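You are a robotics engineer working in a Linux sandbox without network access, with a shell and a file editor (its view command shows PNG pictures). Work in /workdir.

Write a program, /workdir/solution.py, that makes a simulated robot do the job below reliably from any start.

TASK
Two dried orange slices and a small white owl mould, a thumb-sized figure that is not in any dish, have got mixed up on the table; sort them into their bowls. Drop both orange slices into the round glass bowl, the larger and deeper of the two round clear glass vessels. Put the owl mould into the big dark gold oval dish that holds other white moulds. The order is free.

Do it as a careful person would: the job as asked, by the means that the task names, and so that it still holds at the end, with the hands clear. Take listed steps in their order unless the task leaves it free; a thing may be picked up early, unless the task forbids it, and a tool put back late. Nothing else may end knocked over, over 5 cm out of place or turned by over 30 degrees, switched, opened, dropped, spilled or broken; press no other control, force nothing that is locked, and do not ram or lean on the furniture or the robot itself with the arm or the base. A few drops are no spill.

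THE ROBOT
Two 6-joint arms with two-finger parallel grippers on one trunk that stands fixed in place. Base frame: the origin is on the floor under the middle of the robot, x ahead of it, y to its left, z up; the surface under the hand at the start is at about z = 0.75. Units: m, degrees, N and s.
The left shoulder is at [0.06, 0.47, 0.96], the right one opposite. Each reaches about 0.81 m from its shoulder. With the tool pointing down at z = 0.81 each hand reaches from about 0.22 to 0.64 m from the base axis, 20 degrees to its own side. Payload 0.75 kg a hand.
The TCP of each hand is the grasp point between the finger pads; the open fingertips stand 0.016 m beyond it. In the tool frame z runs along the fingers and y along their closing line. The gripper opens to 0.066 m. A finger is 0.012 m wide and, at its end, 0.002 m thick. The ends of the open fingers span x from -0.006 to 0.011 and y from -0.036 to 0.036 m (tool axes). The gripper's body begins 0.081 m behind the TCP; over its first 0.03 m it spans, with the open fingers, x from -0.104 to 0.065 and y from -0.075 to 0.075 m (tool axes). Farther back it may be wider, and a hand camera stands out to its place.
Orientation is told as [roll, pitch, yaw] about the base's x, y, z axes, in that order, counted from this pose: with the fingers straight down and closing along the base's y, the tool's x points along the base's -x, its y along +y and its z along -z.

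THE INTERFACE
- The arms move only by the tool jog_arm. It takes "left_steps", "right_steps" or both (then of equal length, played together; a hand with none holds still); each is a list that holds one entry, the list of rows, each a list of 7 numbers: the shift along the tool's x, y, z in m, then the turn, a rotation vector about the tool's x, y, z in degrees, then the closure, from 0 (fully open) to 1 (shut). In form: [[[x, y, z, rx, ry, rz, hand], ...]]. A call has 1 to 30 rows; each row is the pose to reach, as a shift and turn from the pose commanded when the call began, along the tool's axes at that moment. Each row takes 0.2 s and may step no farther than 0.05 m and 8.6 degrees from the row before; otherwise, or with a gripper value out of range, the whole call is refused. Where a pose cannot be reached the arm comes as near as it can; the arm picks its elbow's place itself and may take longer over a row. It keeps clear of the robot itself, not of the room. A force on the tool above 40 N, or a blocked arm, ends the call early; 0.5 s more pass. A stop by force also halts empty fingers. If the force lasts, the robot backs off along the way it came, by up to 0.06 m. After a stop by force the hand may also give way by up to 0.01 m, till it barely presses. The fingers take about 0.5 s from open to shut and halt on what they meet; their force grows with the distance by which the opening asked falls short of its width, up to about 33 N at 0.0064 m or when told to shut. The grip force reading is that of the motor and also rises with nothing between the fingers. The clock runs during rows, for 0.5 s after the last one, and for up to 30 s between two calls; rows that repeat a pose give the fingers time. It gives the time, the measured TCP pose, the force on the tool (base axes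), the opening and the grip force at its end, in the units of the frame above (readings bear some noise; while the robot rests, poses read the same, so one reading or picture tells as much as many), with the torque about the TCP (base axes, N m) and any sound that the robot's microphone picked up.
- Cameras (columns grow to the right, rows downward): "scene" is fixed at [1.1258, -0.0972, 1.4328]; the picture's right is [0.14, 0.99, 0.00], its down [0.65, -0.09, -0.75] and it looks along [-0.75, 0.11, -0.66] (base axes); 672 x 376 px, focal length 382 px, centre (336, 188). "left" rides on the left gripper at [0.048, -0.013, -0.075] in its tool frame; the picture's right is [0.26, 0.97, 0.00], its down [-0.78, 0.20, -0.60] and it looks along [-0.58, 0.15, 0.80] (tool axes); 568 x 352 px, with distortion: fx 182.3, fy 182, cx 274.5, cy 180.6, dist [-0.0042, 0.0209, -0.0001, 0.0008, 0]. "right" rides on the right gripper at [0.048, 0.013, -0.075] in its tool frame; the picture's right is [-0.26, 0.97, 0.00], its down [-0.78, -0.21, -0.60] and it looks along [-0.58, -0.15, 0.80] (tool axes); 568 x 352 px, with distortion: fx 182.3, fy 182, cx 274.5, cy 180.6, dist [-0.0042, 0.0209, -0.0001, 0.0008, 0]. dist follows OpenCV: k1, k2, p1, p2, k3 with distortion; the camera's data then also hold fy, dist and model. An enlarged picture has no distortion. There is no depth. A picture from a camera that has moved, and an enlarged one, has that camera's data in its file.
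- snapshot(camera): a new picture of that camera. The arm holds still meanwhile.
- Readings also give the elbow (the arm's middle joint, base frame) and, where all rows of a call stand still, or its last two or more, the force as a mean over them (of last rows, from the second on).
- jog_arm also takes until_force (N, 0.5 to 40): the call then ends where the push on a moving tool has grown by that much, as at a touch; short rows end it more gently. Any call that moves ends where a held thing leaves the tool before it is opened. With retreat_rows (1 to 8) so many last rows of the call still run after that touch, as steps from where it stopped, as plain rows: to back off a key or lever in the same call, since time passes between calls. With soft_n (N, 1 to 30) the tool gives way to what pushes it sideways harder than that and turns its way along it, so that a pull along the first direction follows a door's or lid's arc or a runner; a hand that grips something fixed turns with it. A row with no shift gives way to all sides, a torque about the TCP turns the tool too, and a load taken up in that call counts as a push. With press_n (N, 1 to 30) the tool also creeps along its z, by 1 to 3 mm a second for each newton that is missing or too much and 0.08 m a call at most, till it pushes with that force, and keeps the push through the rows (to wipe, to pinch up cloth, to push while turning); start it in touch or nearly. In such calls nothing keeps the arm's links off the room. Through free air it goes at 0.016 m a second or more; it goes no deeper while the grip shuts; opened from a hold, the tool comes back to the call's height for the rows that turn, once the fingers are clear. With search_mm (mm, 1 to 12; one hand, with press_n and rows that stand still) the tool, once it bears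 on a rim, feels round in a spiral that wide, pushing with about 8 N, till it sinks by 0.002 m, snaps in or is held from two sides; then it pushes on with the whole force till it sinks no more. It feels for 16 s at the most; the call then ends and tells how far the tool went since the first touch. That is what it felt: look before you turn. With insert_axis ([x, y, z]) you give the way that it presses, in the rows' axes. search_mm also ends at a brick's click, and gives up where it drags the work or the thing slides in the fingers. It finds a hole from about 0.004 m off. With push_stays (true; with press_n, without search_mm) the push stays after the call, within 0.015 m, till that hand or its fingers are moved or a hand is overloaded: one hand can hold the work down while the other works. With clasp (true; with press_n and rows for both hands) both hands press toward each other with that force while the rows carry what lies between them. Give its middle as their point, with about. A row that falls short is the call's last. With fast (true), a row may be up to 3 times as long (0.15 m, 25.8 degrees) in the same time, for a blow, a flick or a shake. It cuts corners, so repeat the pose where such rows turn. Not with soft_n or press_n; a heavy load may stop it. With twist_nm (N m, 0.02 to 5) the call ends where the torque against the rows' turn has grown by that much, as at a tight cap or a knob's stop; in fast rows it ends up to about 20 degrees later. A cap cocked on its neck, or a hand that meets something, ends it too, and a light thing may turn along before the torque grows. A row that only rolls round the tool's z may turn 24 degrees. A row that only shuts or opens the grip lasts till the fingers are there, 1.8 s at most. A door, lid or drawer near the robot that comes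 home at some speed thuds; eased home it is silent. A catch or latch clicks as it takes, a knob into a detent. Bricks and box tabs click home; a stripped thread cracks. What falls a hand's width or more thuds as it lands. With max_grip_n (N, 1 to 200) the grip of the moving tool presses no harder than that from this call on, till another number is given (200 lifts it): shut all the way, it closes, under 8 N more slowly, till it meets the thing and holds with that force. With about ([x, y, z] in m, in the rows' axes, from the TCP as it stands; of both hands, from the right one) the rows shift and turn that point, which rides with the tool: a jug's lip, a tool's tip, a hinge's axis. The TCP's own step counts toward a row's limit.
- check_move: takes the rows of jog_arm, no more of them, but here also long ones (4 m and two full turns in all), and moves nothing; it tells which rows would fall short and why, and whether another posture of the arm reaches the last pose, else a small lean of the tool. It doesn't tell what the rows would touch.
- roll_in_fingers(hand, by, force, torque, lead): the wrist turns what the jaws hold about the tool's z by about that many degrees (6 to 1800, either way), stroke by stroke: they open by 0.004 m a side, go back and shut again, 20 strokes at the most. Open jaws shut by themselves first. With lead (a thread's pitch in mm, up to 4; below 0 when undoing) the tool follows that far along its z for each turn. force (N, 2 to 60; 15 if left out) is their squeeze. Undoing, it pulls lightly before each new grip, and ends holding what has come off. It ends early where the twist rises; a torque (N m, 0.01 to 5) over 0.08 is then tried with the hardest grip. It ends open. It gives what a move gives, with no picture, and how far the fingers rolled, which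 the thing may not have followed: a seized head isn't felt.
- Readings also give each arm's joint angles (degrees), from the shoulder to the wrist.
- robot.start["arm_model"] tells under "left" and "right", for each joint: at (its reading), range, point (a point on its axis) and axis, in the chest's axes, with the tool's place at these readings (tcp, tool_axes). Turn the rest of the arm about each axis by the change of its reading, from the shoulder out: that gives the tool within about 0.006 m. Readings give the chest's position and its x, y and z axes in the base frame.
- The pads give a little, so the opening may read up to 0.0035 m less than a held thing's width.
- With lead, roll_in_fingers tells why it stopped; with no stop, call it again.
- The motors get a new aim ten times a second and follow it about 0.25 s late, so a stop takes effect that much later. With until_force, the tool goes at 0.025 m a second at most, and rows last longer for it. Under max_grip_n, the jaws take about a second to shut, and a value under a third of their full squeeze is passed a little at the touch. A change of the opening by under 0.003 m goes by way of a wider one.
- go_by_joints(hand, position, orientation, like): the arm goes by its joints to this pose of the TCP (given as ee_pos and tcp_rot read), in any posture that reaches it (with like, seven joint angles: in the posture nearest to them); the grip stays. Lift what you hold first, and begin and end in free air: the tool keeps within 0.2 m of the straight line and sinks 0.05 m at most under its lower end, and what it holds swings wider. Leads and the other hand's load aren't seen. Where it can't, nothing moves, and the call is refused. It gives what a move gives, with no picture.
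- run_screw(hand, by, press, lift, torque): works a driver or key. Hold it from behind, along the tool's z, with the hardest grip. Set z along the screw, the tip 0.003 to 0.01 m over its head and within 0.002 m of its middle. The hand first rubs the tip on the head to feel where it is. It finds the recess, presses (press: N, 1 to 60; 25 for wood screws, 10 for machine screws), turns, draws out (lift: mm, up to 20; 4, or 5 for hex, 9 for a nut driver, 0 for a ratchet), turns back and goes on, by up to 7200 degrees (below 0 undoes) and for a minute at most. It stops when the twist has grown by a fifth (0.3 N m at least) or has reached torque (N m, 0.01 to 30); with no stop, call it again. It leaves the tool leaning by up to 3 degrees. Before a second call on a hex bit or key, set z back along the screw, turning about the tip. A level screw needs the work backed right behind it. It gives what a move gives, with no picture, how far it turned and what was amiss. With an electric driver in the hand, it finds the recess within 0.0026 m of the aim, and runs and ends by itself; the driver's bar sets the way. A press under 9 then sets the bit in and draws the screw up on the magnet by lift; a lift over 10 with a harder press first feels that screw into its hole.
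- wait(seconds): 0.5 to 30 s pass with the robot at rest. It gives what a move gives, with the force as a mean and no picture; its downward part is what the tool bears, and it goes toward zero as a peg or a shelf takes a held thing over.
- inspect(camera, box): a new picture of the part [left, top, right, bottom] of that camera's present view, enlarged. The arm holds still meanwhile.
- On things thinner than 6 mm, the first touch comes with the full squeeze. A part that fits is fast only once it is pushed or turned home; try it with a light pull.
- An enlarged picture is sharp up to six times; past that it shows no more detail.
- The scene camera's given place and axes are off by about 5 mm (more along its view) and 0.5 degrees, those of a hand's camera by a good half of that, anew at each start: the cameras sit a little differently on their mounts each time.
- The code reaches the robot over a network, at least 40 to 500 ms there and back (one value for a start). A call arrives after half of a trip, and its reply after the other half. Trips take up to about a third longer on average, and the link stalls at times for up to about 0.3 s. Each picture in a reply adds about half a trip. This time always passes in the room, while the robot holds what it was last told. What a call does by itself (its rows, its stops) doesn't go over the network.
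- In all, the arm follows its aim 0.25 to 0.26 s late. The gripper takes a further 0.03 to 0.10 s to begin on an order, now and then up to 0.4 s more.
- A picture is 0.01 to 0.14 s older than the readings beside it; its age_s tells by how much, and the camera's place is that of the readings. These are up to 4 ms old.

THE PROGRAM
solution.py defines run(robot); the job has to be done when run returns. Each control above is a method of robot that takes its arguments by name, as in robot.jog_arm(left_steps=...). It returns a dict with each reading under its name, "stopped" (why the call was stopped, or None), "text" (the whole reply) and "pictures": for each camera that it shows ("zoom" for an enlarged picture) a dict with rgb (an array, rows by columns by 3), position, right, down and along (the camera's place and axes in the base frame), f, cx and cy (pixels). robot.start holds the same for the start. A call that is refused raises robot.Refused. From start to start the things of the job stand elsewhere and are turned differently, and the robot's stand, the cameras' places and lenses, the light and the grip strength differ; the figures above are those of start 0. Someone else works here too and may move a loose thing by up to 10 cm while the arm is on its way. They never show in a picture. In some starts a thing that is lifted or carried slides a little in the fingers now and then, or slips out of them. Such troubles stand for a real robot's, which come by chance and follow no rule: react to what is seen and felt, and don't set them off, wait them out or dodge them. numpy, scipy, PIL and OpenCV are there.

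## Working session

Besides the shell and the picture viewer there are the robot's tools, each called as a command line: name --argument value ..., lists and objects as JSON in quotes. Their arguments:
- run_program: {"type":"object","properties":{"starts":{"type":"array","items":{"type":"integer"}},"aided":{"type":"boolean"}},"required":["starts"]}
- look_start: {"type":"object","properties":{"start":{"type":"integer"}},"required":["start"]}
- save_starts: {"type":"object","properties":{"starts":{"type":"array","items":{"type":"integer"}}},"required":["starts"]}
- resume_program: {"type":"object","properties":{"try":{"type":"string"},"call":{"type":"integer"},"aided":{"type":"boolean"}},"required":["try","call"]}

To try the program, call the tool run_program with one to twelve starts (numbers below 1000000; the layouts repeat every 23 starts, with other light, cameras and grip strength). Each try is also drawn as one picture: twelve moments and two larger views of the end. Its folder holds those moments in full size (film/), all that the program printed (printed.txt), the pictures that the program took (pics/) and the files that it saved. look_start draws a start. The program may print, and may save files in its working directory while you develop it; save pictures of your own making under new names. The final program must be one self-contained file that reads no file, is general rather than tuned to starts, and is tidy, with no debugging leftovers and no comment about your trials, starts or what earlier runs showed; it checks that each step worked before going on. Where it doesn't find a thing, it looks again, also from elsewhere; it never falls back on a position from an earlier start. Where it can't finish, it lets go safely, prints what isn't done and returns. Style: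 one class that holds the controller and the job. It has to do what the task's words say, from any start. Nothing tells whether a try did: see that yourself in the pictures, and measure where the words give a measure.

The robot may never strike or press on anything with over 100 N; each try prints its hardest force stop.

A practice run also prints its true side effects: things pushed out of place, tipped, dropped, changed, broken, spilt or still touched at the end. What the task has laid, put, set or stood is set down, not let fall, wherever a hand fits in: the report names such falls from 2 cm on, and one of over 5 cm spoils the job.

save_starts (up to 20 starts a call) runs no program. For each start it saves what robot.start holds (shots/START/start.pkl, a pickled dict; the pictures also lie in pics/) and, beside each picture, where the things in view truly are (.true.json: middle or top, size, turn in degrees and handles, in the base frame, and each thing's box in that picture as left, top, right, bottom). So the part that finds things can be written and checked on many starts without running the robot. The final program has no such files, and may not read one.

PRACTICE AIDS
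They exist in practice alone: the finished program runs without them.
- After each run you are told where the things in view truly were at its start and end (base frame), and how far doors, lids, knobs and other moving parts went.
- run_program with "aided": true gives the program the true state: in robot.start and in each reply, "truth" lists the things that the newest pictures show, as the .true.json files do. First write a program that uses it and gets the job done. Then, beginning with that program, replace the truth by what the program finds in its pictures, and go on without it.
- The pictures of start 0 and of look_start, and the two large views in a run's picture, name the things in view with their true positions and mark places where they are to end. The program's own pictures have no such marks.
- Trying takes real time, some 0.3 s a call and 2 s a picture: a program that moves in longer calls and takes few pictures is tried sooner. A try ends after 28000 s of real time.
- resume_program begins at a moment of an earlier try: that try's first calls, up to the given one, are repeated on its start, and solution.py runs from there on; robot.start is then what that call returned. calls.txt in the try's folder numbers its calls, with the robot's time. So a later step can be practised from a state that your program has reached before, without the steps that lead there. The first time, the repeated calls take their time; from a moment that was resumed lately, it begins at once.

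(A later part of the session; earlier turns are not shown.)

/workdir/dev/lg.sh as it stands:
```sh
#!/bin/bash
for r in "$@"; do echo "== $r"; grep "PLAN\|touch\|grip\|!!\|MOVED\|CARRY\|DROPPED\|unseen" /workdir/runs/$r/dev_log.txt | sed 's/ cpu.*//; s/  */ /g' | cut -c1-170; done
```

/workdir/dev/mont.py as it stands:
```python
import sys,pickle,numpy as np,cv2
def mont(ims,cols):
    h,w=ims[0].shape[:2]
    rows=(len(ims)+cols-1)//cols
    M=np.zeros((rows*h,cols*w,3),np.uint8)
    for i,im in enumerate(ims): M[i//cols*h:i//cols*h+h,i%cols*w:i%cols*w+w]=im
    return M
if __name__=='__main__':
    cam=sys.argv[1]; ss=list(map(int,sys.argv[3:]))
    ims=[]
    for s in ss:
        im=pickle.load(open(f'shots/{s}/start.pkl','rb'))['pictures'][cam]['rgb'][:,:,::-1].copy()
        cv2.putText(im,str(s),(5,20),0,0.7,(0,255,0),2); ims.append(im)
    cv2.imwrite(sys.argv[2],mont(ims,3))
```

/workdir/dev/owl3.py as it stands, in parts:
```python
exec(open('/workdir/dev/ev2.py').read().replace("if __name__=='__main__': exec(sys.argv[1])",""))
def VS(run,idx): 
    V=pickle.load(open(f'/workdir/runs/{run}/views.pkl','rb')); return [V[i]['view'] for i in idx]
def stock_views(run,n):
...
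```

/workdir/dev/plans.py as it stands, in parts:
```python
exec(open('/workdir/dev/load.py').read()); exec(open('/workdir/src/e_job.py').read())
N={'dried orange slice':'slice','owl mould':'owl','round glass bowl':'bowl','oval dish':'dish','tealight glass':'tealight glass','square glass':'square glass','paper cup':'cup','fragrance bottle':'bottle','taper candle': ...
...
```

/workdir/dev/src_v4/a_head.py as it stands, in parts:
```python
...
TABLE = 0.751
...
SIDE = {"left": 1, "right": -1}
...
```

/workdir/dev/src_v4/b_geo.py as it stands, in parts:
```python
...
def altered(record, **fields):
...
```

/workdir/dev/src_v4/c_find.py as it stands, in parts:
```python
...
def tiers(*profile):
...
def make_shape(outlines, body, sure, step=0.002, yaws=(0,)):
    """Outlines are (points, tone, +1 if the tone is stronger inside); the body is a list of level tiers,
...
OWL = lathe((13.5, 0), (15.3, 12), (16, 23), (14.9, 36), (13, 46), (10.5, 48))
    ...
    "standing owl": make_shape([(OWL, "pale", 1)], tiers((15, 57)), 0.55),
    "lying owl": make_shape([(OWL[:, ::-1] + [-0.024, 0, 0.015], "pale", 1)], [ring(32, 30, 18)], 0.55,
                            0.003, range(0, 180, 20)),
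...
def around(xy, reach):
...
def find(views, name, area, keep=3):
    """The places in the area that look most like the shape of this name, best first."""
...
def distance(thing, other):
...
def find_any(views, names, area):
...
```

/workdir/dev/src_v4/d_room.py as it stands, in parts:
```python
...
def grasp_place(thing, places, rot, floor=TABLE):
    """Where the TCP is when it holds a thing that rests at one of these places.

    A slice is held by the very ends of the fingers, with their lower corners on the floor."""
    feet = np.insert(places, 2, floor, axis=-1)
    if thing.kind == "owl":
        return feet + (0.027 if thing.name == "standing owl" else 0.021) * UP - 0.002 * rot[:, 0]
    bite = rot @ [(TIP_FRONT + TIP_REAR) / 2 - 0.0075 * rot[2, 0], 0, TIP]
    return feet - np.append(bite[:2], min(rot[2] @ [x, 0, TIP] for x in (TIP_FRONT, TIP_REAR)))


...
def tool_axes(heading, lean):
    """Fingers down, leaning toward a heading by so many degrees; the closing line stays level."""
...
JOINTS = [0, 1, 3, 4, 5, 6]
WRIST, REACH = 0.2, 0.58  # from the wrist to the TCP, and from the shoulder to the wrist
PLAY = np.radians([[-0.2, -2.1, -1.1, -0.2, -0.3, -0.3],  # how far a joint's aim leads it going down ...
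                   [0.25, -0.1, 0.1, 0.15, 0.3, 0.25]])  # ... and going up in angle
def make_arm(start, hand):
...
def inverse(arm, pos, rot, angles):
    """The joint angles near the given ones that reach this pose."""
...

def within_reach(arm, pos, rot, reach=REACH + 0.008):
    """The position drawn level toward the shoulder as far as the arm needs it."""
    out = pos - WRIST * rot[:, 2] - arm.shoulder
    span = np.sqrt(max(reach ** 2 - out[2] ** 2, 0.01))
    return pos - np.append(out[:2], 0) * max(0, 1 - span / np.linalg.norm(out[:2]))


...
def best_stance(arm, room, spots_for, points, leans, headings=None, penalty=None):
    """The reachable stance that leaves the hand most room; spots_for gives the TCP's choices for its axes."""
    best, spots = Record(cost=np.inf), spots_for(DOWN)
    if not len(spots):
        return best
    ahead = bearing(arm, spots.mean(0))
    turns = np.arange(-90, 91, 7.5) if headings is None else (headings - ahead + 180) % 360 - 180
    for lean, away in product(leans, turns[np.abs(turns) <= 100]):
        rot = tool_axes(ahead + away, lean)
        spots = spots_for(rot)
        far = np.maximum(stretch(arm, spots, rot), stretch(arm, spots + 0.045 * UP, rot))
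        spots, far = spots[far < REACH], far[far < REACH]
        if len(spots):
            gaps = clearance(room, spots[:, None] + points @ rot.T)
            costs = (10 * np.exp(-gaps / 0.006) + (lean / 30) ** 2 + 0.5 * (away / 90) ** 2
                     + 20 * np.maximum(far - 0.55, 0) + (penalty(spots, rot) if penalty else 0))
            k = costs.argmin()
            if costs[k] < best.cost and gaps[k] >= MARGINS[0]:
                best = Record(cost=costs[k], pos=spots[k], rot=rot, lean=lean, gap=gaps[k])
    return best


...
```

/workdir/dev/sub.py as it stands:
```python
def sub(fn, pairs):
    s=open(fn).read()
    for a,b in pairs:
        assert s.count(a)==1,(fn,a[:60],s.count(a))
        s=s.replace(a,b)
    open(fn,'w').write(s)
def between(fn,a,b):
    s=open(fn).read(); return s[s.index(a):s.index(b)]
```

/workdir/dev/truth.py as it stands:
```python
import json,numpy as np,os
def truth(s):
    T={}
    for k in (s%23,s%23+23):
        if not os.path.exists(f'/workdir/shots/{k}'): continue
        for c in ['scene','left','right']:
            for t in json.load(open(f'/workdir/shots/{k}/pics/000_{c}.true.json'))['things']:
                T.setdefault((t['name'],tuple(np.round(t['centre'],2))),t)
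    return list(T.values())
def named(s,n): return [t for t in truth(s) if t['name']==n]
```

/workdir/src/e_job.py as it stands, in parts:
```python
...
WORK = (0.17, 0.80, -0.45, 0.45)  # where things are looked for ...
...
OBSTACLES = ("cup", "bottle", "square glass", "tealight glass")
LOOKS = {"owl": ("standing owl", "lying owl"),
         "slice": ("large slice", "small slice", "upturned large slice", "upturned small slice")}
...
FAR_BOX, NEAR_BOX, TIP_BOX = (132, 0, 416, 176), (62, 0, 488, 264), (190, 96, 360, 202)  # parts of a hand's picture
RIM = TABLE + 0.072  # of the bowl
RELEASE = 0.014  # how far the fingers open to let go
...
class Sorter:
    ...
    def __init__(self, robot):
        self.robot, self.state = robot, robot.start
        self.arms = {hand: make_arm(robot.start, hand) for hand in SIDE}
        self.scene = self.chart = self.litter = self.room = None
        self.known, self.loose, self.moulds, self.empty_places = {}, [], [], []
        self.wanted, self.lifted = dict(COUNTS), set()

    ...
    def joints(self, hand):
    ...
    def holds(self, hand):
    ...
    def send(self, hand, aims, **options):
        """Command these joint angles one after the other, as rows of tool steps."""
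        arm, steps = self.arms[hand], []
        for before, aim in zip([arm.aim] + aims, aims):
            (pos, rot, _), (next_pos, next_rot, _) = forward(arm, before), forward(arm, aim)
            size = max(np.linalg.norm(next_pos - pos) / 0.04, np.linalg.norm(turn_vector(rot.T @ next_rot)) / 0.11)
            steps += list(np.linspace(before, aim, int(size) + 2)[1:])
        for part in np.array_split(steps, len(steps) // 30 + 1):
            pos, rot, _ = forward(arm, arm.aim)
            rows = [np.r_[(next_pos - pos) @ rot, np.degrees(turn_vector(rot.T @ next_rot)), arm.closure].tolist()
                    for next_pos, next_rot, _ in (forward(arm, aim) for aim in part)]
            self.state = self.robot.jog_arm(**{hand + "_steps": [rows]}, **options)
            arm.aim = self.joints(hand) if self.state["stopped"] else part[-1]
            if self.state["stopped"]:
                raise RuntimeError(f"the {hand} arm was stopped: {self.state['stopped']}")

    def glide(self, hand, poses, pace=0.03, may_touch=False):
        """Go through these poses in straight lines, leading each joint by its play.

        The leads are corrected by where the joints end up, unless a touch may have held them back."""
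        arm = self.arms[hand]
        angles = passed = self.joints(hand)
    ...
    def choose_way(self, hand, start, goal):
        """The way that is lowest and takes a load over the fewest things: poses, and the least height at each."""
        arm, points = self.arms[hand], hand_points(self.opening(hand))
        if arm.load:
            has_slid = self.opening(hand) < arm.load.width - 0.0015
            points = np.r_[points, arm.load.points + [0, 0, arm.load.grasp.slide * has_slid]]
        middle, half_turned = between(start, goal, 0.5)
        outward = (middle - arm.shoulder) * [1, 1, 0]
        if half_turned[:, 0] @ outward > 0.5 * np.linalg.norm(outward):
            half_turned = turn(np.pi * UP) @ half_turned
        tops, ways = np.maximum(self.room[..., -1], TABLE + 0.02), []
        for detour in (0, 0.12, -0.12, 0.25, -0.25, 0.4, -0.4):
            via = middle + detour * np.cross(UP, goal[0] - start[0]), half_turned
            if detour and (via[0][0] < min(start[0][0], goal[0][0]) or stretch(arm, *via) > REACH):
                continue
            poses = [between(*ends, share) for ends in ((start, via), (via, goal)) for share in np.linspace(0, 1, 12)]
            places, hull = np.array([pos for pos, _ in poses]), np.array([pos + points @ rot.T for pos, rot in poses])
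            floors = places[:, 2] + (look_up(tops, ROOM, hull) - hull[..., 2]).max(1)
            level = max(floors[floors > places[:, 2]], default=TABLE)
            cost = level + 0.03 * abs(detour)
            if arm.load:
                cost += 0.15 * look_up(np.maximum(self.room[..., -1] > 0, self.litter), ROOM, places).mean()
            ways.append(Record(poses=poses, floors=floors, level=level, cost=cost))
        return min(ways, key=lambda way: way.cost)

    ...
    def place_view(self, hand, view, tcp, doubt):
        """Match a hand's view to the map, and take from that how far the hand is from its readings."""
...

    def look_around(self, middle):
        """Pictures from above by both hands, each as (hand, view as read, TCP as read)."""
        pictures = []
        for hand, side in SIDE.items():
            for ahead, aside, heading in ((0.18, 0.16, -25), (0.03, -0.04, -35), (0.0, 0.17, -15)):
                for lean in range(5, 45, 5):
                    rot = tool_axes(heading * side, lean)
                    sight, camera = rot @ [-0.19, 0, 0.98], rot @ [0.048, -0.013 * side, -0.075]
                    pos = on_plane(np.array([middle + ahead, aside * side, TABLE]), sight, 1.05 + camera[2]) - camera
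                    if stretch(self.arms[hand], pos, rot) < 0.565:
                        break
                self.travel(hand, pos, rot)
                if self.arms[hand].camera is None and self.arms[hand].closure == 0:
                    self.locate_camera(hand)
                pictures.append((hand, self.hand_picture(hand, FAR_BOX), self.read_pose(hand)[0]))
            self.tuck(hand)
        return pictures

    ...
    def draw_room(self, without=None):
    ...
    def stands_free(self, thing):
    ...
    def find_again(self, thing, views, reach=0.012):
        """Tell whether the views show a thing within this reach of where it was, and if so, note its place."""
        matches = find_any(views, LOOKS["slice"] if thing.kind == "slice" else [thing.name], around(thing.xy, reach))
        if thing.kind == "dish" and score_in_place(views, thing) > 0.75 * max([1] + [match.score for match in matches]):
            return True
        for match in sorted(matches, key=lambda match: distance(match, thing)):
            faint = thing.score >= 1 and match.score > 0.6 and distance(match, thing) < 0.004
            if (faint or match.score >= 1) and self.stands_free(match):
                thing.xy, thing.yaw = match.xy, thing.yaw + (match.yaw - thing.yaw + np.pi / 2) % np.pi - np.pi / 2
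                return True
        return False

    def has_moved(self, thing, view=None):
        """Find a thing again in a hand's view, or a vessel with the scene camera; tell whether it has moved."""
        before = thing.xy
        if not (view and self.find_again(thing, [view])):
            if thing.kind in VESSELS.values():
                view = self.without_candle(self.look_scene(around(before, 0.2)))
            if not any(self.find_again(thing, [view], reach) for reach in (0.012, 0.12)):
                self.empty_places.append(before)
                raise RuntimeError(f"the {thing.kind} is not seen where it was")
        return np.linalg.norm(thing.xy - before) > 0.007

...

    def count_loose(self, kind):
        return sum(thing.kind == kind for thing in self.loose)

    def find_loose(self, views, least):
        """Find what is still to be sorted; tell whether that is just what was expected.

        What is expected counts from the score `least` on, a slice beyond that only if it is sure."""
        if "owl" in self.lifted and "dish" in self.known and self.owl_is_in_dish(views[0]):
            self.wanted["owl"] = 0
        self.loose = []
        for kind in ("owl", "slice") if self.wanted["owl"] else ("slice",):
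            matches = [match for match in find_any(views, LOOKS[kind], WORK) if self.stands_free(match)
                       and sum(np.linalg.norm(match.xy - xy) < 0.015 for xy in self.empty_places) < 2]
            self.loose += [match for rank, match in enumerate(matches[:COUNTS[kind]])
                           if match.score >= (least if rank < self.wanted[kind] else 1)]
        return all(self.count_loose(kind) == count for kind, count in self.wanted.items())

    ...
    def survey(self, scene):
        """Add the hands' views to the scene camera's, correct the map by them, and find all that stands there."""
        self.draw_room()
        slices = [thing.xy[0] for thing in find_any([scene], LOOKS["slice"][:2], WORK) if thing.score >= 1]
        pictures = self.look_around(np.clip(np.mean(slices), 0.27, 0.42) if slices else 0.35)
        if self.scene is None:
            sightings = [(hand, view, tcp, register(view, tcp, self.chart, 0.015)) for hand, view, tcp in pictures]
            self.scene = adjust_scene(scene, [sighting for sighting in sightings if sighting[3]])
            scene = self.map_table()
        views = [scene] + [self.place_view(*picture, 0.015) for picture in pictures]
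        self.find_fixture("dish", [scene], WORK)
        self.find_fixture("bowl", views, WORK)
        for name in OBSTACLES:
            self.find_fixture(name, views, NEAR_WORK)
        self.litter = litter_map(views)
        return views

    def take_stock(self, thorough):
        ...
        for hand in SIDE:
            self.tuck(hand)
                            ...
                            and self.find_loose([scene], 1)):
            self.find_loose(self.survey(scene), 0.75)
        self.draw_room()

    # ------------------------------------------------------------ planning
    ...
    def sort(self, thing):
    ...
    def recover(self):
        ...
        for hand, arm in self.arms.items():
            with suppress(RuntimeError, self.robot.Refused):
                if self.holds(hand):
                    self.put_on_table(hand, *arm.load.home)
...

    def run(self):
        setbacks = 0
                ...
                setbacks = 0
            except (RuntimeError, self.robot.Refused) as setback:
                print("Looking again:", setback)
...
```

```bash
cd /workdir && python3 - <<'EOF'
import pickle,numpy as np
np.set_printoptions(precision=3,suppress=True,linewidth=200)
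s=pickle.load(open('shots/0/start.pkl','rb'))
for h in ('left','right'):
    m=s['arm_model'][h]
    for k in m: print(h,k,np.array(m[k]).tolist())
EOF
grep -c "" runs/020_start1/calls.txt; head -5 runs/020_start1/calls.txt
```

```text
left at [51.43, 14.58, 0.0, 74.35, 0.02, 91.78, 51.34]
left range [[-175.0, 175.0], [-104.0, 70.0], [0.0, 0.0], [2.0, 178.0], [-175.0, 175.0], [-105.0, 126.0], [-175.0, 175.0]]
left point [[0.06, 0.47, -0.048], [0.06, 0.47, 0.0], [0.06, 0.47, 0.0], [0.143, 0.3659, 0.2754], [0.2677, 0.2096, 0.2791], [0.33, 0.1314, 0.281], [0.3292, 0.1324, 0.1762]]
left axis [[0.0, 0.0, -1.0], [0.7818, 0.6235, 0.0], [0.0, 0.0, 0.0], [0.7818, 0.6235, 0.0], [-0.6234, 0.7817, -0.0187], [0.7818, 0.6235, -0.0003], [0.008, -0.0095, 0.9999]]
left slides [False, False, False, False, False, False, False]
left tcp [0.3285, 0.1333, 0.0812]
left tool_axes [[-1.0, 0.0007, 0.0072], [0.0008, 1.0, 0.0095], [-0.0072, 0.0095, -0.9999]]
right at [32.61, 14.46, 0.0, 80.74, -0.04, 85.63, 32.57]
right range [[-175.0, 175.0], [-104.0, 70.0], [0.0, 0.0], [2.0, 178.0], [-175.0, 175.0], [-105.0, 126.0], [-175.0, 175.0]]
right point [[0.06, -0.47, -0.0481], [0.06, -0.47, 0.0], [0.06, -0.47, 0.0], [0.1717, -0.3986, 0.2756], [0.3394, -0.2912, 0.2575], [0.4233, -0.2375, 0.2485], [0.4221, -0.2384, 0.1437]]
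right axis [[0.0, 0.0, 1.0], [-0.539, 0.8423, 0.0], [0.0, 0.0, 0.0], [-0.539, 0.8423, 0.0], [0.8389, 0.5367, -0.0906], [-0.539, 0.8423, -0.0007], [-0.0118, -0.0084, -0.9999]]
right slides [False, False, False, False, False, False, False]
right tcp [0.4211, -0.2392, 0.0487]
right tool_axes [[-0.9999, 0.0001, 0.011], [0.0, 1.0, -0.0084], [-0.011, -0.0084, -0.9999]]
546
1 1.6 s go_by_joints
2 3.2 s go_by_joints
3 3.2 s inspect
4 3.3 s inspect
5 3.4 s inspect
```

```bash
cd /workdir && cat > /tmp/bend.py <<'EOF'
exec(open('/workdir/dev/load.py').read())
import re
S=pickle.load(open('/workdir/shots/0/start.pkl','rb')); A={h:make_arm(S,h) for h in SIDE}
def bend(arm,pos,rot):
    out=pos-WRIST*rot[:,2]-arm.shoulder; d=np.linalg.norm(out); lv=np.hypot(*out[:2])
    return np.degrees(np.arctan2(out[2],lv)-np.arccos(min(d/0.606,1))-np.arctan2(rot[2,2],out[:2]@rot[:2,2]/lv))
rows=[]
for f in sorted(glob.glob('/workdir/runs/01[789]*/dev_log.txt')+glob.glob('/workdir/runs/02*/dev_log.txt')):
    for l in open(f):
        if 'PLAN' in l:
            h='left' if ' left ' in l else 'right'
            for k,m in enumerate(re.finditer(r'pos\[([^\]]*)\] lean(-?\d+) .*?head(-?\d+)',l)):
                p=np.array(m[1].split(),float)/1000; R=tool_axes(float(m[3]),float(m[2])); a=A[h]
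                q=inverse(a,p,R,a.at)
                rows.append((bend(a,p,R),bend(a,p-0.14*R[:,2],R),bend(a,p+0.06*UP,R),np.degrees(q).round(),f.split('/')[-2],k,h,m[2]))
rows.sort(key=lambda r:min(r[:3]))
for r in rows[:14]: print(*[f'{x:.0f}' for x in r[:3]],*r[3:])
print(len(rows)); Q=np.array([r[3] for r in rows]); print(Q.min(0),Q.max(0))
EOF
python3 /tmp/bend.py
```

```text
12 28 21 [ 39.  31. 111.  50.  17. -73.] 017_start9 0 left 30
12 28 21 [ 38.  31. 111.  50.  17. -73.] 021_start9 0 left 30
12 29 21 [ 55.  31. 111.  50.  18. -74.] 018_start15 0 left 30
12 29 21 [ 55.  31. 110.  50.  18. -74.] 019_start15 0 left 30
12 32 22 [ 51.  25. 119.   1.  12.  -1.] 017_start10 0 left 24
12 32 22 [ 51.  25. 119.   1.  12.  -1.] 019_start10 0 left 24
13 32 23 [ 49.  26. 118.  -1.  12.   1.] 019_start16 0 left 24
13 32 23 [ 50.  26. 117.  -1.  12.   2.] 018_start16 0 left 24
16 33 26 [ 56.  29. 111.  -1.  16.   1.] 018_start22 0 left 24
17 35 26 [ 41.  29. 112.  24.  18. -39.] 018_start21 0 left 24
19 41 29 [ 51.  23. 121.   9.  18. -17.] 018_start13 0 left 18
21 35 29 [ 42.  34. 102.  -1.  20.   1.] 018_start18 0 left 24
21 38 30 [ 56.  31. 107.  29.  23. -52.] 018_start17 0 left 24
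21 38 30 [ 40.  31. 107.  28.  22. -50.] 020_start9 0 left 24
228
[  19.   14.   46.  -32.   12. -138.] [ 69.  63. 121.  50.  71.  97.]
```

```bash
cd /workdir && for s in 1 5 14; do grep "TOWEL\|view\|STOCK" runs/021_start$s/dev_log.txt | sed 's/ | .*//; s/  */ /g' | cut -c1-130 | sed -n '/TOWEL/,$p'; done
```

```text
[ 50 88.5] TO TOWEL [279.3 186.3]
[ 52 91.9] view 11 left n 58 err [-0.1 4.4 1. ] [-1.6 0.2 0.8] cpu0.2
[ 74 120.5] view 12 left n 0 err [-0.1 4.4 1. ] [-1.6 0.2 0.8] cpu0.4
[ 76 123.6] view 13 left n 0 err [-0.1 4.4 1. ] [-1.6 0.2 0.8] cpu0.1
[ 78 125.2] view 14 left n 0 err [-0.1 4.4 1. ] [-1.6 0.2 0.8] cpu0.1
[106 165.0] view 16 left n 29 err [-2.3 1.5 0.1] [-1.4 -0.7 0.3] cpu0.3
[106 165.0] view 17 left n 68 err [-2.3 3.7 -2.6] [-1.9 0.1 -0.1] cpu0.4
[106 165.0] view 18 left n 53 err [-2.2 1.8 -2. ] [-1.6 -0.4 -0. ] cpu0.3
[106 165.0] view 19 right n 92 err [-1.4 -0.4 0.5] [0.4 3.6 0.7] cpu0.3
[106 165.0] view 20 right n 73 err [ 0.6 -4.5 -3.7] [-0.9 3.4 0.4] cpu0.3
[106 165.0] view 21 right n 0 err [ 0.6 -4.5 -3.7] [-0.9 3.4 0.4] cpu0.1
[106 165.0] STOCK {'owl': 1, 'slice': 2} lying_owl(778,374 y133 s1.00) large_slice(460,-38 y0 s1.65) small_slice(383,-24 y0 s1.45)
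[ 53 106.5] TO TOWEL [321. 333.]
[ 55 110.4] view 13 left n 144 err [-3.9 -5.7 -1.7] [ 1.4 -0.9 -0.8] cpu0.3
[ 76 140.1] view 14 left n 26 err [-5.6 -8.2 -2.1] [ 3.2 -1.9 0.3] cpu0.3
[ 78 143.4] view 15 left n 24 err [-4.2 -9.7 -0.9] [ 2.9 -0.9 -0.3] cpu0.2
[ 80 145.3] view 16 left n 12 err [-5.3 -9.9 -0.3] [ 2.8 -0.8 -0.3] cpu0.2
[108 188.9] view 18 left n 67 err [-2.4 -6.2 -4.5] [ 2.9 -1.2 1.4] cpu0.3
[108 188.9] view 19 left n 71 err [-4. -4.1 -3.7] [ 0.8 -2.6 1.6] cpu0.3
[108 188.9] view 20 left n 138 err [-1.6 -4.9 -3.3] [ 1.7 -2.4 1.2] cpu0.3
[108 188.9] view 21 right n 185 err [-1.1 -0.4 -2.3] [-4.2 -3.2 -1.6] cpu0.4
[108 188.9] view 22 right n 118 err [ 0.1 3.6 -3. ] [-2. -4.5 -1.9] cpu0.4
[108 188.9] view 23 right n 177 err [ 5.8 0.7 -2. ] [-3.2 -4. -0.9] cpu0.4
[108 188.9] STOCK {'owl': 1, 'slice': 2} lying_owl(804,114 y90 s0.96) large_slice(320,86 y0 s1.97) small_slice(278,-72 y0 s1.85)
[ 77 159.9] TO TOWEL [331.7 288. ]
[ 79 164.9] view 20 left n 106 err [ 5.3 3.3 -2. ] [-0.6 3.7 1.5] cpu0.2
[100 192.4] view 21 left n 49 err [ 0.2 1.7 -2.1] [-1.6 3.1 0.4] cpu0.3
[103 196.6] view 22 left n 22 err [ 1. 3.7 -0.8] [-1.5 2.6 1.6] cpu0.3
[106 199.6] view 23 left n 0 err [ 1. 3.7 -0.8] [-1.5 2.6 1.6] cpu0.2
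[133 245.3] view 25 left n 86 err [-2.3 4.3 0.7] [-2. 3.5 -1.7] cpu0.3
[133 245.3] view 26 left n 97 err [ 6.7 3.4 -0.1] [ 1.3 4.4 -1.2] cpu0.3
[133 245.3] view 27 left n 100 err [ 0.1 2. -1.3] [ 0.2 4.2 -0.9] cpu0.3
[133 245.3] view 28 right n 89 err [-2.4 -2.2 -1.6] [4.5 0.2 1.4] cpu0.3
[133 245.3] view 29 right n 84 err [-5.2 -0.5 -3.2] [3. 2.2 1.3] cpu0.3
[133 245.3] view 30 right n 117 err [-3.4 0.6 -2.9] [3.5 2.3 0.9] cpu0.3
[133 245.3] STOCK {'owl': 1, 'slice': 2} large_slice(266,-60 y0 s1.98) small_slice(283,-154 y0 s1.64)
```

```bash
cd /workdir && python3 dev/crop.py 021_start1 0.279 0.183 12 13 14 15 && cp dev/a.png /tmp/c1.png && python3 dev/crop.py 021_start5 0.324 0.334 14 15 16 17 && cp dev/a.png /tmp/c2.png && python3 dev/crop.py 021_start14 0.332 0.289 21 22 23 24 && python3 -c "
import cv2,numpy as np
cv2.imwrite('/workdir/dev/a.png',np.vstack([cv2.imread(f) for f in ('/tmp/c1.png','/tmp/c2.png','/workdir/dev/a.png')]))"
```

```text
(no output)
```

View /workdir/dev/a.png

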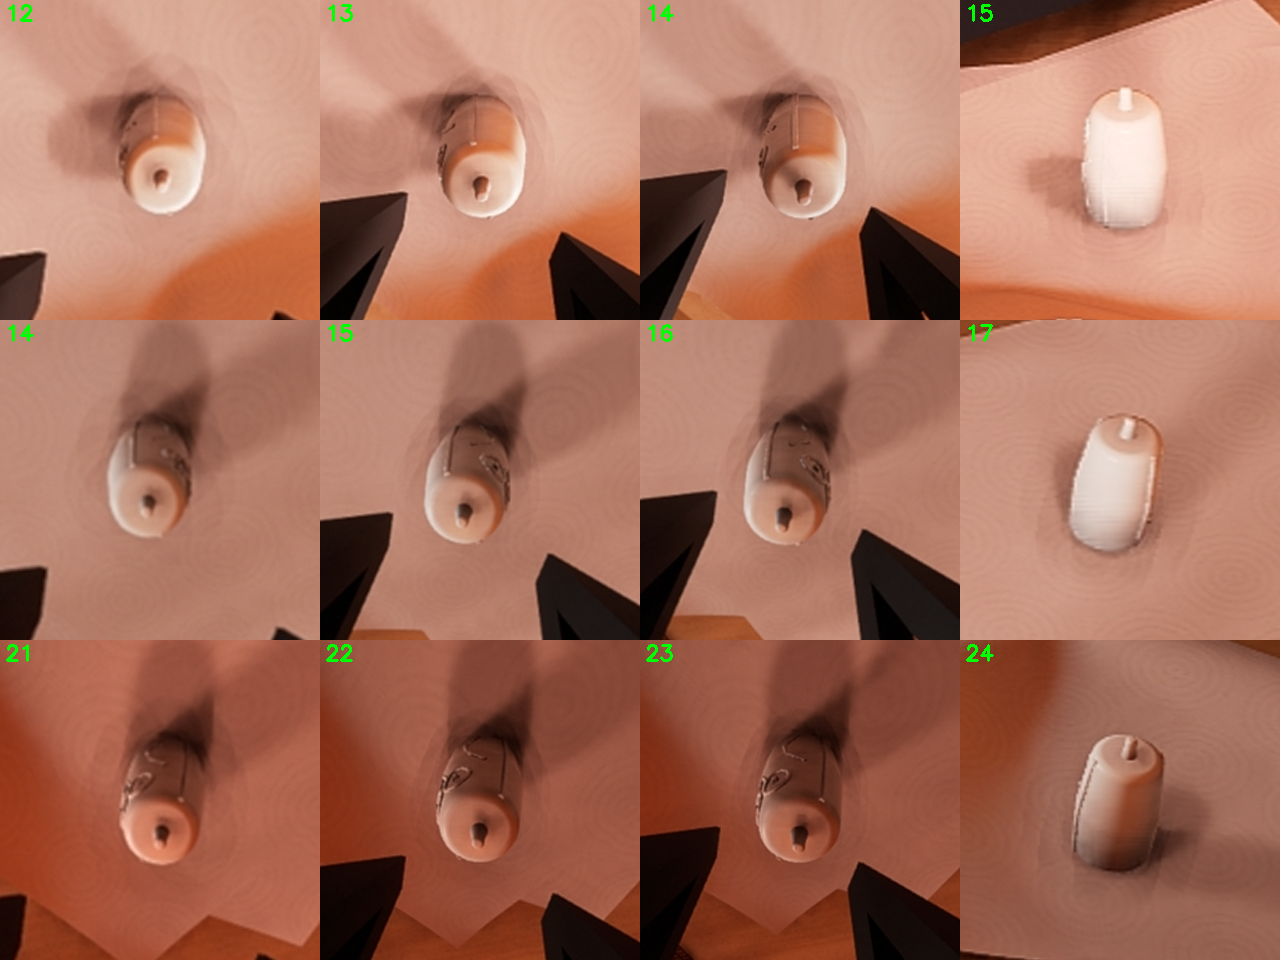

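```bash
cd /workdir && cat > dev/owl4.py <<'EOF'
exec(open('/workdir/dev/owl3.py').read().replace("exec(sys.argv[1])\n",""))
T=[('021_start1',(12,13,14),1,(0.279,0.183)),('021_start5',(14,15,16),1,(0.324,0.334)),('021_start14',(21,22,23),2,(0.332,0.289)),('020_start1',(14,16),1,(0.333,0.176))]
T=[(r,VS(r,i),stock_views(r,n),xy) for r,i,n,xy in T]
def test(name):
    for r,close,sv,xy in T:
        out=[]
        for W in [[v] for v in close]+[sv[:1],sv]:
            F=find(W,name,around(xy,0.012),1)[0]; out.append(f'{F.score:.2f}/{np.linalg.norm(F.xy-xy)*1000:.0f}')
        F=find(sv,name,NEAR,6)
        print('  ',r,*out,'|',*[f'{f.score:.2f}({f.xy[0]:.2f},{f.xy[1]:.2f})' for f in F])
NEAR=(0.17,0.68,-0.45,0.45)
exec(sys.argv[1])
EOF
python3 dev/owl4.py "
for step in (0.002,0.0012):
    SHAPES['x']=make_shape([(OWL,'lines',1)],tiers((15,57)),0.5,step); print(step); test('x')
SHAPES['x']=make_shape([(OWL,'lines',1),(ring(11,48),'lines',1),(ring(2,52),'lines',1)],tiers((15,57)),0.5,0.002); print('top'); test('x')
"
```

```text
0.002
   021_start1 1.13/2 1.26/2 1.19/3 1.18/2 1.20/2 | 1.20(0.28,0.18) 0.83(0.61,0.35) 0.72(0.66,-0.41) 0.69(0.22,-0.00) 0.65(0.41,0.43) 0.64(0.46,-0.04)
   021_start5 1.13/4 1.23/5 1.17/5 1.21/2 1.27/3 | 1.27(0.32,0.33) 1.06(0.67,0.21) 0.80(0.28,-0.07) 0.78(0.59,0.41) 0.72(0.63,0.42) 0.72(0.32,0.09)
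   021_start14 0.98/1 1.11/1 1.12/1 1.15/2 1.29/1 | 1.29(0.33,0.29) 0.79(0.68,0.16) 0.74(0.27,-0.06) 0.72(0.47,-0.34) 0.67(0.28,-0.15) 0.58(0.62,0.38)
   020_start1 0.92/4 1.02/4 1.04/3 1.16/4 | 1.16(0.33,0.17) 0.85(0.60,0.35) 0.77(0.46,-0.04) 0.76(0.60,0.28) 0.69(0.61,0.22) 0.68(0.38,-0.03)
0.0012
   021_start1 1.14/2 1.27/2 1.19/3 1.18/2 1.20/2 | 1.20(0.28,0.18) 0.82(0.61,0.35) 0.72(0.66,-0.41) 0.69(0.22,-0.00) 0.66(0.41,0.43) 0.64(0.46,-0.04)
   021_start5 1.14/4 1.23/5 1.17/5 1.21/2 1.27/3 | 1.27(0.32,0.33) 1.07(0.67,0.21) 0.80(0.28,-0.07) 0.78(0.59,0.41) 0.72(0.63,0.42) 0.72(0.32,0.09)
   021_start14 0.98/1 1.13/1 1.12/1 1.16/2 1.29/1 | 1.29(0.33,0.29) 0.79(0.68,0.16) 0.78(0.69,-0.17) 0.74(0.26,-0.06) 0.72(0.47,-0.34) 0.67(0.28,-0.15)
   020_start1 0.92/4 1.02/4 1.05/3 1.16/4 | 1.17(0.33,0.17) 0.84(0.60,0.35) 0.78(0.46,-0.04) 0.76(0.60,0.28) 0.69(0.38,-0.03) 0.69(0.61,0.22)
top
   021_start1 0.91/4 0.82/4 0.82/5 0.64/3 0.64/3 | 0.64(0.28,0.19) 0.56(0.40,0.42) 0.48(0.22,-0.14) 0.45(0.61,0.35) 0.42(0.20,0.46) 0.42(0.22,-0.43)
   021_start5 0.94/5 0.91/4 0.90/5 0.75/2 0.78/3 | 0.78(0.32,0.33) 0.67(0.67,0.21) 0.56(0.58,0.45) 0.55(0.61,0.43) 0.52(0.63,0.42) 0.49(0.37,-0.21)
   021_start14 0.79/3 0.82/1 0.84/2 0.57/2 0.73/2 | 0.73(0.33,0.29) 0.57(0.67,0.36) 0.56(0.68,0.16) 0.50(0.47,-0.33) 0.49(0.25,0.46) 0.47(0.65,0.12)
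   020_start1 0.69/4 0.39/7 0.62/3 0.63/3 | 0.63(0.33,0.17) 0.57(0.61,0.35) 0.52(0.23,0.32) 0.50(0.60,0.28) 0.48(0.29,0.46) 0.47(0.22,-0.15)
```

```bash
cd /workdir && cat > /tmp/fix2.py <<'EOF'
exec(open('/workdir/dev/sub.py').read())
sub('/workdir/src/c_find.py', [
('''    "lying owl": make_shape(''','''    "standing white-on-white owl": make_shape([(OWL, "lines", 1)], tiers((15, 57)), 0.56),
    "lying owl": make_shape('''),
])
sub('/workdir/src/d_room.py', [
('''(0.027 if thing.name == "standing owl" else 0.021)''','''(0.021 if thing.name == "lying owl" else 0.027)'''),
('''def within_reach(''','''def wrist_is_bent(arm, pos, rot):
    """Whether the tool points clearly lower than the forearm; with the two in line, the wrist cannot follow."""
    out = pos - WRIST * rot[:, 2] - arm.shoulder
    span = np.linalg.norm(out[..., :2], axis=-1)
    forearm = np.arctan2(out[..., 2], span) - np.arccos(np.minimum(np.hypot(span, out[..., 2]) / (2 * LINK), 1))
    return forearm - np.arctan2(rot[2, 2], out[..., :2] @ rot[:2, 2] / span) > np.radians(10)


def within_reach('''),
('''WRIST, REACH = 0.2, 0.58  # from the wrist to the TCP, and from the shoulder to the wrist
''','''LINK, WRIST = 0.303, 0.2  # length of the upper arm and the forearm, and from the wrist to the TCP
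REACH = 0.58  # from the shoulder to the wrist, with the elbow still bent
'''),
('''        spots, far = spots[far < REACH], far[far < REACH]
''','''        reachable = (far < REACH) & wrist_is_bent(arm, spots, rot)
        spots, far = spots[reachable], far[reachable]
'''),
])
sub('/workdir/src/e_job.py', [
('''LOOKS = {"owl": ("standing owl", "lying owl"),''','''LOOKS = {"owl": ("standing owl", "standing white-on-white owl", "lying owl"),'''),
('''            arm.aim = self.joints(hand) if self.state["stopped"] else part[-1]
            if self.state["stopped"]:
                raise RuntimeError(f"the {hand} arm was stopped: {self.state['stopped']}")
''','''            if self.state["stopped"]:
                arm.aim = self.joints(hand)
                raise RuntimeError(f"the {hand} arm was stopped: {self.state['stopped']}")
            if "out of reach" in self.state["text"]:
                arm.aim = self.joints(hand) + PLAY.mean(0)
                raise RuntimeError(f"the {hand} arm fell short of its pose")
            arm.aim = part[-1]
'''),
('''            cost = level + 0.03 * abs(detour)
''','''            cost = level + 0.03 * abs(detour) + 0.02 * sum(not wrist_is_bent(arm, *pose) for pose in poses)
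'''),
('''    def look_around(self, middle):
        """Pictures from above by both hands, each as (hand, view as read, TCP as read)."""
        pictures = []
        for hand, side in SIDE.items():
            for ahead, aside, heading in ((0.18, 0.16, -25), (0.03, -0.04, -35), (0.0, 0.17, -15)):
''','''    def look_around(self, sights):
        """Pictures from above by both hands, each as (hand, view as read, TCP as read).

        A sight is the x, y and heading for the left hand; the right one mirrors it."""
        pictures = []
        for hand, side in SIDE.items():
            for ahead, aside, heading in sights:
'''),
('''np.array([middle + ahead, aside * side, TABLE])''','''np.array([ahead, aside * side, TABLE])'''),
('''        pictures = self.look_around(np.clip(np.mean(slices), 0.27, 0.42) if slices else 0.35)
''','''        middle = np.clip(np.mean(slices), 0.27, 0.42) if slices else 0.35
        pictures = self.look_around(NEAR_SIGHTS + [middle, 0, 0])
'''),
('''RIM = TABLE''','''NEAR_SIGHTS = np.array([(0.18, 0.16, -25), (0.03, -0.04, -35), (0.0, 0.17, -15)])  # x from the middle of the things
WIDE_SIGHTS = np.array([(0.33, 0.33, -15), (0.56, 0.33, -10), (0.52, 0.03, -35)])
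RIM = TABLE'''),
('''        matches = find_any(views, LOOKS["slice"] if thing.kind == "slice" else [thing.name], around(thing.xy, reach))
''','''        names = [name for name in LOOKS.get(thing.kind, [thing.name]) if ("lying" in name) == ("lying" in thing.name)]
        matches = find_any(views, names, around(thing.xy, reach))
'''),
('''            matches = [match for match in find_any(views, LOOKS[kind], WORK) if self.stands_free(match)
                       and sum(np.linalg.norm(match.xy - xy) < 0.015 for xy in self.empty_places) < 2]
''','''            matches = [match for match in find_any(views, LOOKS[kind], WORK) if self.can_be_loose(match)]
'''),
('''    def count_loose(self, kind):''','''    def can_be_loose(self, match):
        """Whether a match stands free, within an arm's reach, and not where close looks have found nothing."""
        return (self.stands_free(match) and sum(np.linalg.norm(match.xy - xy) < 0.015 for xy in self.empty_places) < 2
                and min(np.linalg.norm(match.xy - arm.shoulder[:2]) for arm in self.arms.values()) < REACH + 0.12)

    def count_loose(self, kind):'''),
('''            self.find_loose(self.survey(scene), 0.75)
        self.draw_room()
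''','''            views = self.survey(scene)
            if not self.find_loose(views, 0.75) and not self.loose:
                self.draw_room()
                views += [self.place_view(*picture, 0.015) for picture in self.look_around(WIDE_SIGHTS)]
                self.find_loose(views, 0.75)
        self.draw_room()
'''),
('''            with suppress(RuntimeError, self.robot.Refused):
                if self.holds(hand):''','''            with suppress(Exception):
                if self.holds(hand):'''),
('''            with suppress(RuntimeError, self.robot.Refused):
                if arm.load:''','''            with suppress(Exception):
                if arm.load:'''),
('''except (RuntimeError, self.robot.Refused) as setback:''','''except Exception as setback:'''),
])
EOF
python3 /tmp/fix2.py && dev/build.sh && awk 'length>120{print FILENAME": "FNR}' src/*.py
python3 dev/ev2.py "
N['standing white-on-white owl']='owl mould'
run('standing white-on-white owl','scene',False); run('standing white-on-white owl','all',False)"
```

```text
standing white-on-white owl  scene  11s true 0.91(6) 0.95(13) 0.98(8) 0.99(22) med 1.11 | err 6(14) 6(8) 6(20) | false 1.12(3:0.73,0.21) 1.08(21:0.73,0.16) 1.05(20:0.68,0.16)
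standing white-on-white owl  all  40s true 1.17(16) 1.18(13) 1.20(4) 1.22(19) med 1.28 | err 6(14) 6(17) 6(4) | false 1.12(3:0.73,0.21) 1.04(2:0.68,0.11) 1.03(21:0.73,0.16)
```

```bash
cd /workdir && cat > /tmp/fix3.py <<'EOF'
exec(open('/workdir/dev/sub.py').read())
sub('/workdir/src/e_job.py', [
('''self.known, self.loose, self.moulds, self.empty_places = {}, [], [], []''','''self.known, self.loose, self.moulds, self.missed = {}, [], [], []'''),
('''                self.empty_places.append(before)
''','''                self.missed.append(altered(thing))
'''),
('''        return (self.stands_free(match) and sum(np.linalg.norm(match.xy - xy) < 0.015 for xy in self.empty_places) < 2
                and min(np.linalg.norm(match.xy - arm.shoulder[:2]) for arm in self.arms.values()) < REACH + 0.12)
''','''        misses = sum(other.kind == match.kind and distance(other, match) < 0.015 for other in self.missed)
        span = min(np.linalg.norm(match.xy - arm.shoulder[:2]) for arm in self.arms.values())
        return self.stands_free(match) and span < REACH + 0.12 and misses < 2
'''),
])
EOF
python3 /tmp/fix3.py && dev/build.sh && cat dev/tail_drop.py >> solution.py
```

```text
(no output)
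```

run_program --starts '[1,5,10,16]'

```text
start 1: the program ran to its end; ended at 538 s after 266 calls; force stops 0; side effects: none; picture: runs/023_start1/film.png
truly, at the start (base frame, m): owl mould middle [0.32, 0.044, 0.779], turned -65.0 degrees; oval dish middle [0.589, 0.283, 0.77], turned -55.0 degrees; dried orange slice middle [0.461, -0.041, 0.753], turned -137.0 degrees; round glass bowl middle [0.611, -0.209, 0.787], turned 141.0 degrees; dried orange slice middle [0.385, -0.028, 0.753], turned 78.0 degrees; fragrance bottle cap middle [0.469, 0.191, 0.806], turned -53.0 degrees; paper cup middle [0.497, 0.128, 0.796], turned 153.0 degrees; fragrance bottle middle [0.469, 0.191, 0.78], turned -53.0 degrees; paper towel middle [0.231, 0.223, 0.751], its own corners [[0.233, 0.068, 0.754], [0.387, 0.219, 0.753], [0.229, 0.378, 0.757], [0.075, 0.228, 0.754]], 100% lying open; paper towel middle [0.23, 0.238, 0.75], its own corners [[0.289, 0.094, 0.75], [0.371, 0.303, 0.75], [0.171, 0.382, 0.752], [0.089, 0.173, 0.748]], 100% lying open; square glass middle [0.537, 0.042, 0.78], turned -48.0 degrees; place mat middle [0.55, -0.017, 0.751], turned -45.0 degrees; pipette middle [0.588, -0.031, 0.758], turned 78.0 degrees; long candle wick middle [0.6, 0.082, 0.757], turned -40.0 degrees; wooden wick holder middle [0.575, -0.012, 0.752], turned 83.0 degrees; leaf mould middle [0.631, 0.228, 0.755], turned -5.0 degrees
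truly, at the end (base frame, m): owl mould middle [0.337, 0.204, 0.779], turned -21.0 degrees; oval dish middle [0.589, 0.283, 0.77], turned -55.0 degrees; dried orange slice middle [0.608, -0.212, 0.761], turned -147.0 degrees; round glass bowl middle [0.611, -0.209, 0.787], turned 141.0 degrees; dried orange slice middle [0.614, -0.202, 0.757], turned 78.0 degrees; paper towel middle [0.23, 0.238, 0.75], its own corners [[0.288, 0.094, 0.75], [0.371, 0.302, 0.75], [0.171, 0.382, 0.752], [0.088, 0.173, 0.748]], 100% lying open; paper towel middle [0.23, 0.223, 0.751], its own corners [[0.231, 0.067, 0.754], [0.386, 0.218, 0.753], [0.229, 0.378, 0.756], [0.075, 0.228, 0.754]], 100% lying open; place mat middle [0.001, 0.494, 0.751], turned -45.0 degrees; fragrance bottle cap middle [0.469, 0.192, 0.806], turned -53.0 degrees; fragrance bottle middle [0.469, 0.192, 0.78], turned -53.0 degrees; chocolate bar mould middle [0.346, 0.499, 0.753], turned -25.0 degrees
Looking again: forced drop
Looking again: the owl is not seen where it was
Looking again: the owl is not seen where it was
Not done: 1 owl not seen to go into the dish.

start 5: the program ran to its end; ended at 433 s after 212 calls; force stops 0; side effects: owl mould was let fall 3 cm into its place; picture: runs/023_start5/film.png
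truly, at the start (base frame, m): owl mould middle [0.261, 0.166, 0.779], turned 139.0 degrees; oval dish middle [0.617, 0.184, 0.77], turned -100.0 degrees; dried orange slice middle [0.324, 0.087, 0.753], turned -24.0 degrees; round glass bowl middle [0.297, -0.165, 0.787], turned 3.0 degrees; dried orange slice middle [0.282, -0.072, 0.753], turned 24.0 degrees; pipette middle [0.394, -0.038, 0.758], turned 33.0 degrees; paper cup middle [0.442, 0.139, 0.796], turned 108.0 degrees; fragrance bottle cap middle [0.467, 0.204, 0.806], turned -98.0 degrees; place mat middle [0.377, -0.001, 0.751], turned -90.0 degrees; wooden wick holder middle [0.398, -0.015, 0.752], turned 38.0 degrees; taper candle middle [0.613, -0.053, 0.962], turned -90.0 degrees; square glass middle [0.409, 0.05, 0.78], turned -93.0 degrees; fragrance bottle middle [0.467, 0.204, 0.78], turned -98.0 degrees; tealight glass middle [0.453, -0.29, 0.764], turned -90.0 degrees; paper towel middle [0.321, 0.394, 0.751], its own corners [[0.212, 0.283, 0.754], [0.428, 0.281, 0.753], [0.43, 0.506, 0.757], [0.214, 0.508, 0.754]], 100% lying open; long candle wick middle [0.482, 0.034, 0.757], turned -85.0 degrees
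truly, at the end (base frame, m): owl mould middle [0.332, 0.309, 0.765], turned -164.0 degrees; oval dish middle [0.617, 0.184, 0.77], turned -100.0 degrees; dried orange slice middle [0.292, -0.16, 0.757], turned 2.0 degrees; round glass bowl middle [0.292, -0.163, 0.787], turned 3.0 degrees; dried orange slice middle [0.29, -0.169, 0.761], turned -13.0 degrees; paper towel middle [0.32, 0.401, 0.751], its own corners [[0.21, 0.292, 0.754], [0.425, 0.286, 0.753], [0.43, 0.511, 0.757], [0.215, 0.516, 0.754]], 100% lying open; paper towel middle [0.33, 0.412, 0.75], its own corners [[0.268, 0.27, 0.75], [0.475, 0.356, 0.75], [0.392, 0.555, 0.752], [0.185, 0.468, 0.749]], 100% lying open; paper cup middle [0.439, 0.14, 0.796], turned 108.0 degrees; fragrance bottle cap middle [0.465, 0.205, 0.806], turned -98.0 degrees; pipette middle [0.39, -0.037, 0.758], turned 33.0 degrees; tealight glass middle [0.453, -0.29, 0.764], turned -90.0 degrees; fragrance bottle middle [0.465, 0.205, 0.78], turned -98.0 degrees; square glass middle [0.406, 0.052, 0.78], turned -93.0 degrees
Looking again: forced drop
Not done: 1 owl not seen to go into the dish.

start 10: the program ran to its end; ended at 401 s after 190 calls; force stops 0; side effects: none; picture: runs/023_start10/film.png
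truly, at the start (base frame, m): owl mould middle [0.337, 0.134, 0.779], turned -120.0 degrees; oval dish middle [0.667, 0.134, 0.77], turned -100.0 degrees; dried orange slice middle [0.332, 0.029, 0.753], turned 62.0 degrees; round glass bowl middle [0.388, -0.332, 0.786], turned -80.0 degrees; dried orange slice middle [0.337, -0.149, 0.753], turned 3.0 degrees; paper cup middle [0.492, 0.089, 0.796], turned 108.0 degrees; fragrance bottle cap middle [0.517, 0.154, 0.806], turned -98.0 degrees; square glass middle [0.46, 0.001, 0.78], turned -93.0 degrees; fragrance bottle middle [0.517, 0.154, 0.78], turned -98.0 degrees; pipette middle [0.444, -0.088, 0.758], turned 33.0 degrees; place mat middle [0.427, -0.051, 0.751], turned -90.0 degrees; taper candle middle [0.663, -0.103, 0.962], turned -90.0 degrees; wooden wick holder middle [0.448, -0.065, 0.752], turned 38.0 degrees; paper towel middle [0.371, 0.344, 0.751], its own corners [[0.262, 0.233, 0.754], [0.478, 0.231, 0.753], [0.48, 0.456, 0.757], [0.264, 0.458, 0.754]], 100% lying open; tealight glass middle [0.503, -0.34, 0.764], turned -90.0 degrees; long candle wick middle [0.532, -0.016, 0.757], turned -85.0 degrees
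truly, at the end (base frame, m): owl mould middle [0.65, 0.191, 0.779], turned -141.0 degrees; oval dish middle [0.667, 0.134, 0.77], turned -100.0 degrees; dried orange slice middle [0.389, -0.331, 0.756], turned 16.0 degrees; round glass bowl middle [0.388, -0.332, 0.786], turned -80.0 degrees; dried orange slice middle [0.39, -0.332, 0.76], turned -8.0 degrees; paper towel middle [0.37, 0.345, 0.751], its own corners [[0.262, 0.233, 0.754], [0.477, 0.232, 0.753], [0.479, 0.456, 0.756], [0.263, 0.458, 0.754]], 100% lying open; paper towel middle [0.38, 0.356, 0.75], its own corners [[0.32, 0.212, 0.75], [0.526, 0.303, 0.75], [0.44, 0.5, 0.752], [0.234, 0.409, 0.748]], 100% lying open; pipette middle [0.439, -0.081, 0.758], turned 33.0 degrees
Looking again: forced drop

start 16: the program ran to its end; ended at 925 s after 376 calls; force stops 0; side effects: none; picture: runs/023_start16/film.png
truly, at the start (base frame, m): owl mould middle [0.348, 0.136, 0.779], turned 100.0 degrees; oval dish middle [0.667, 0.134, 0.77], turned -100.0 degrees; dried orange slice middle [0.355, 0.068, 0.753], turned 8.0 degrees; round glass bowl middle [0.447, -0.228, 0.787], turned -9.0 degrees; dried orange slice middle [0.33, -0.034, 0.753], turned -16.0 degrees; pipette middle [0.444, -0.088, 0.758], turned 33.0 degrees; place mat middle [0.427, -0.051, 0.751], turned -90.0 degrees; wooden wick holder middle [0.448, -0.065, 0.752], turned 38.0 degrees; square glass middle [0.46, 0.0, 0.78], turned -93.0 degrees; fragrance bottle cap middle [0.517, 0.154, 0.806], turned -98.0 degrees; paper cup middle [0.492, 0.089, 0.796], turned 108.0 degrees; fragrance bottle middle [0.517, 0.154, 0.78], turned -98.0 degrees; paper towel middle [0.371, 0.344, 0.751], its own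 corners [[0.262, 0.233, 0.754], [0.478, 0.231, 0.753], [0.48, 0.456, 0.757], [0.264, 0.458, 0.754]], 100% lying open; paper towel middle [0.381, 0.355, 0.75], its own corners [[0.321, 0.212, 0.75], [0.527, 0.302, 0.75], [0.441, 0.499, 0.752], [0.235, 0.409, 0.748]], 100% lying open; taper candle middle [0.663, -0.103, 0.962], turned -90.0 degrees; long candle wick middle [0.532, -0.016, 0.757], turned -85.0 degrees
truly, at the end (base frame, m): owl mould middle [0.46, 0.27, 0.765], turned 140.0 degrees; oval dish middle [0.667, 0.134, 0.77], turned -100.0 degrees; dried orange slice middle [0.453, -0.23, 0.757], turned -17.0 degrees; round glass bowl middle [0.449, -0.228, 0.787], turned -9.0 degrees; dried orange slice middle [0.449, -0.224, 0.761], turned -49.0 degrees; paper towel middle [0.376, 0.352, 0.751], its own corners [[0.278, 0.23, 0.754], [0.492, 0.249, 0.756], [0.473, 0.472, 0.757], [0.259, 0.454, 0.754]], 100% lying open; paper towel middle [0.383, 0.358, 0.75], its own corners [[0.329, 0.212, 0.75], [0.531, 0.311, 0.75], [0.437, 0.504, 0.752], [0.235, 0.405, 0.748]], 100% lying open; pipette middle [0.446, -0.088, 0.758], turned 33.0 degrees
Looking again: forced drop
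Looking again: no hand can take the owl to its place
Looking again: no hand can take the owl to its place
Looking again: the owl is not seen where it was
Looking again: the owl is not seen where it was
Not done: 1 owl not seen to go into the dish.
```

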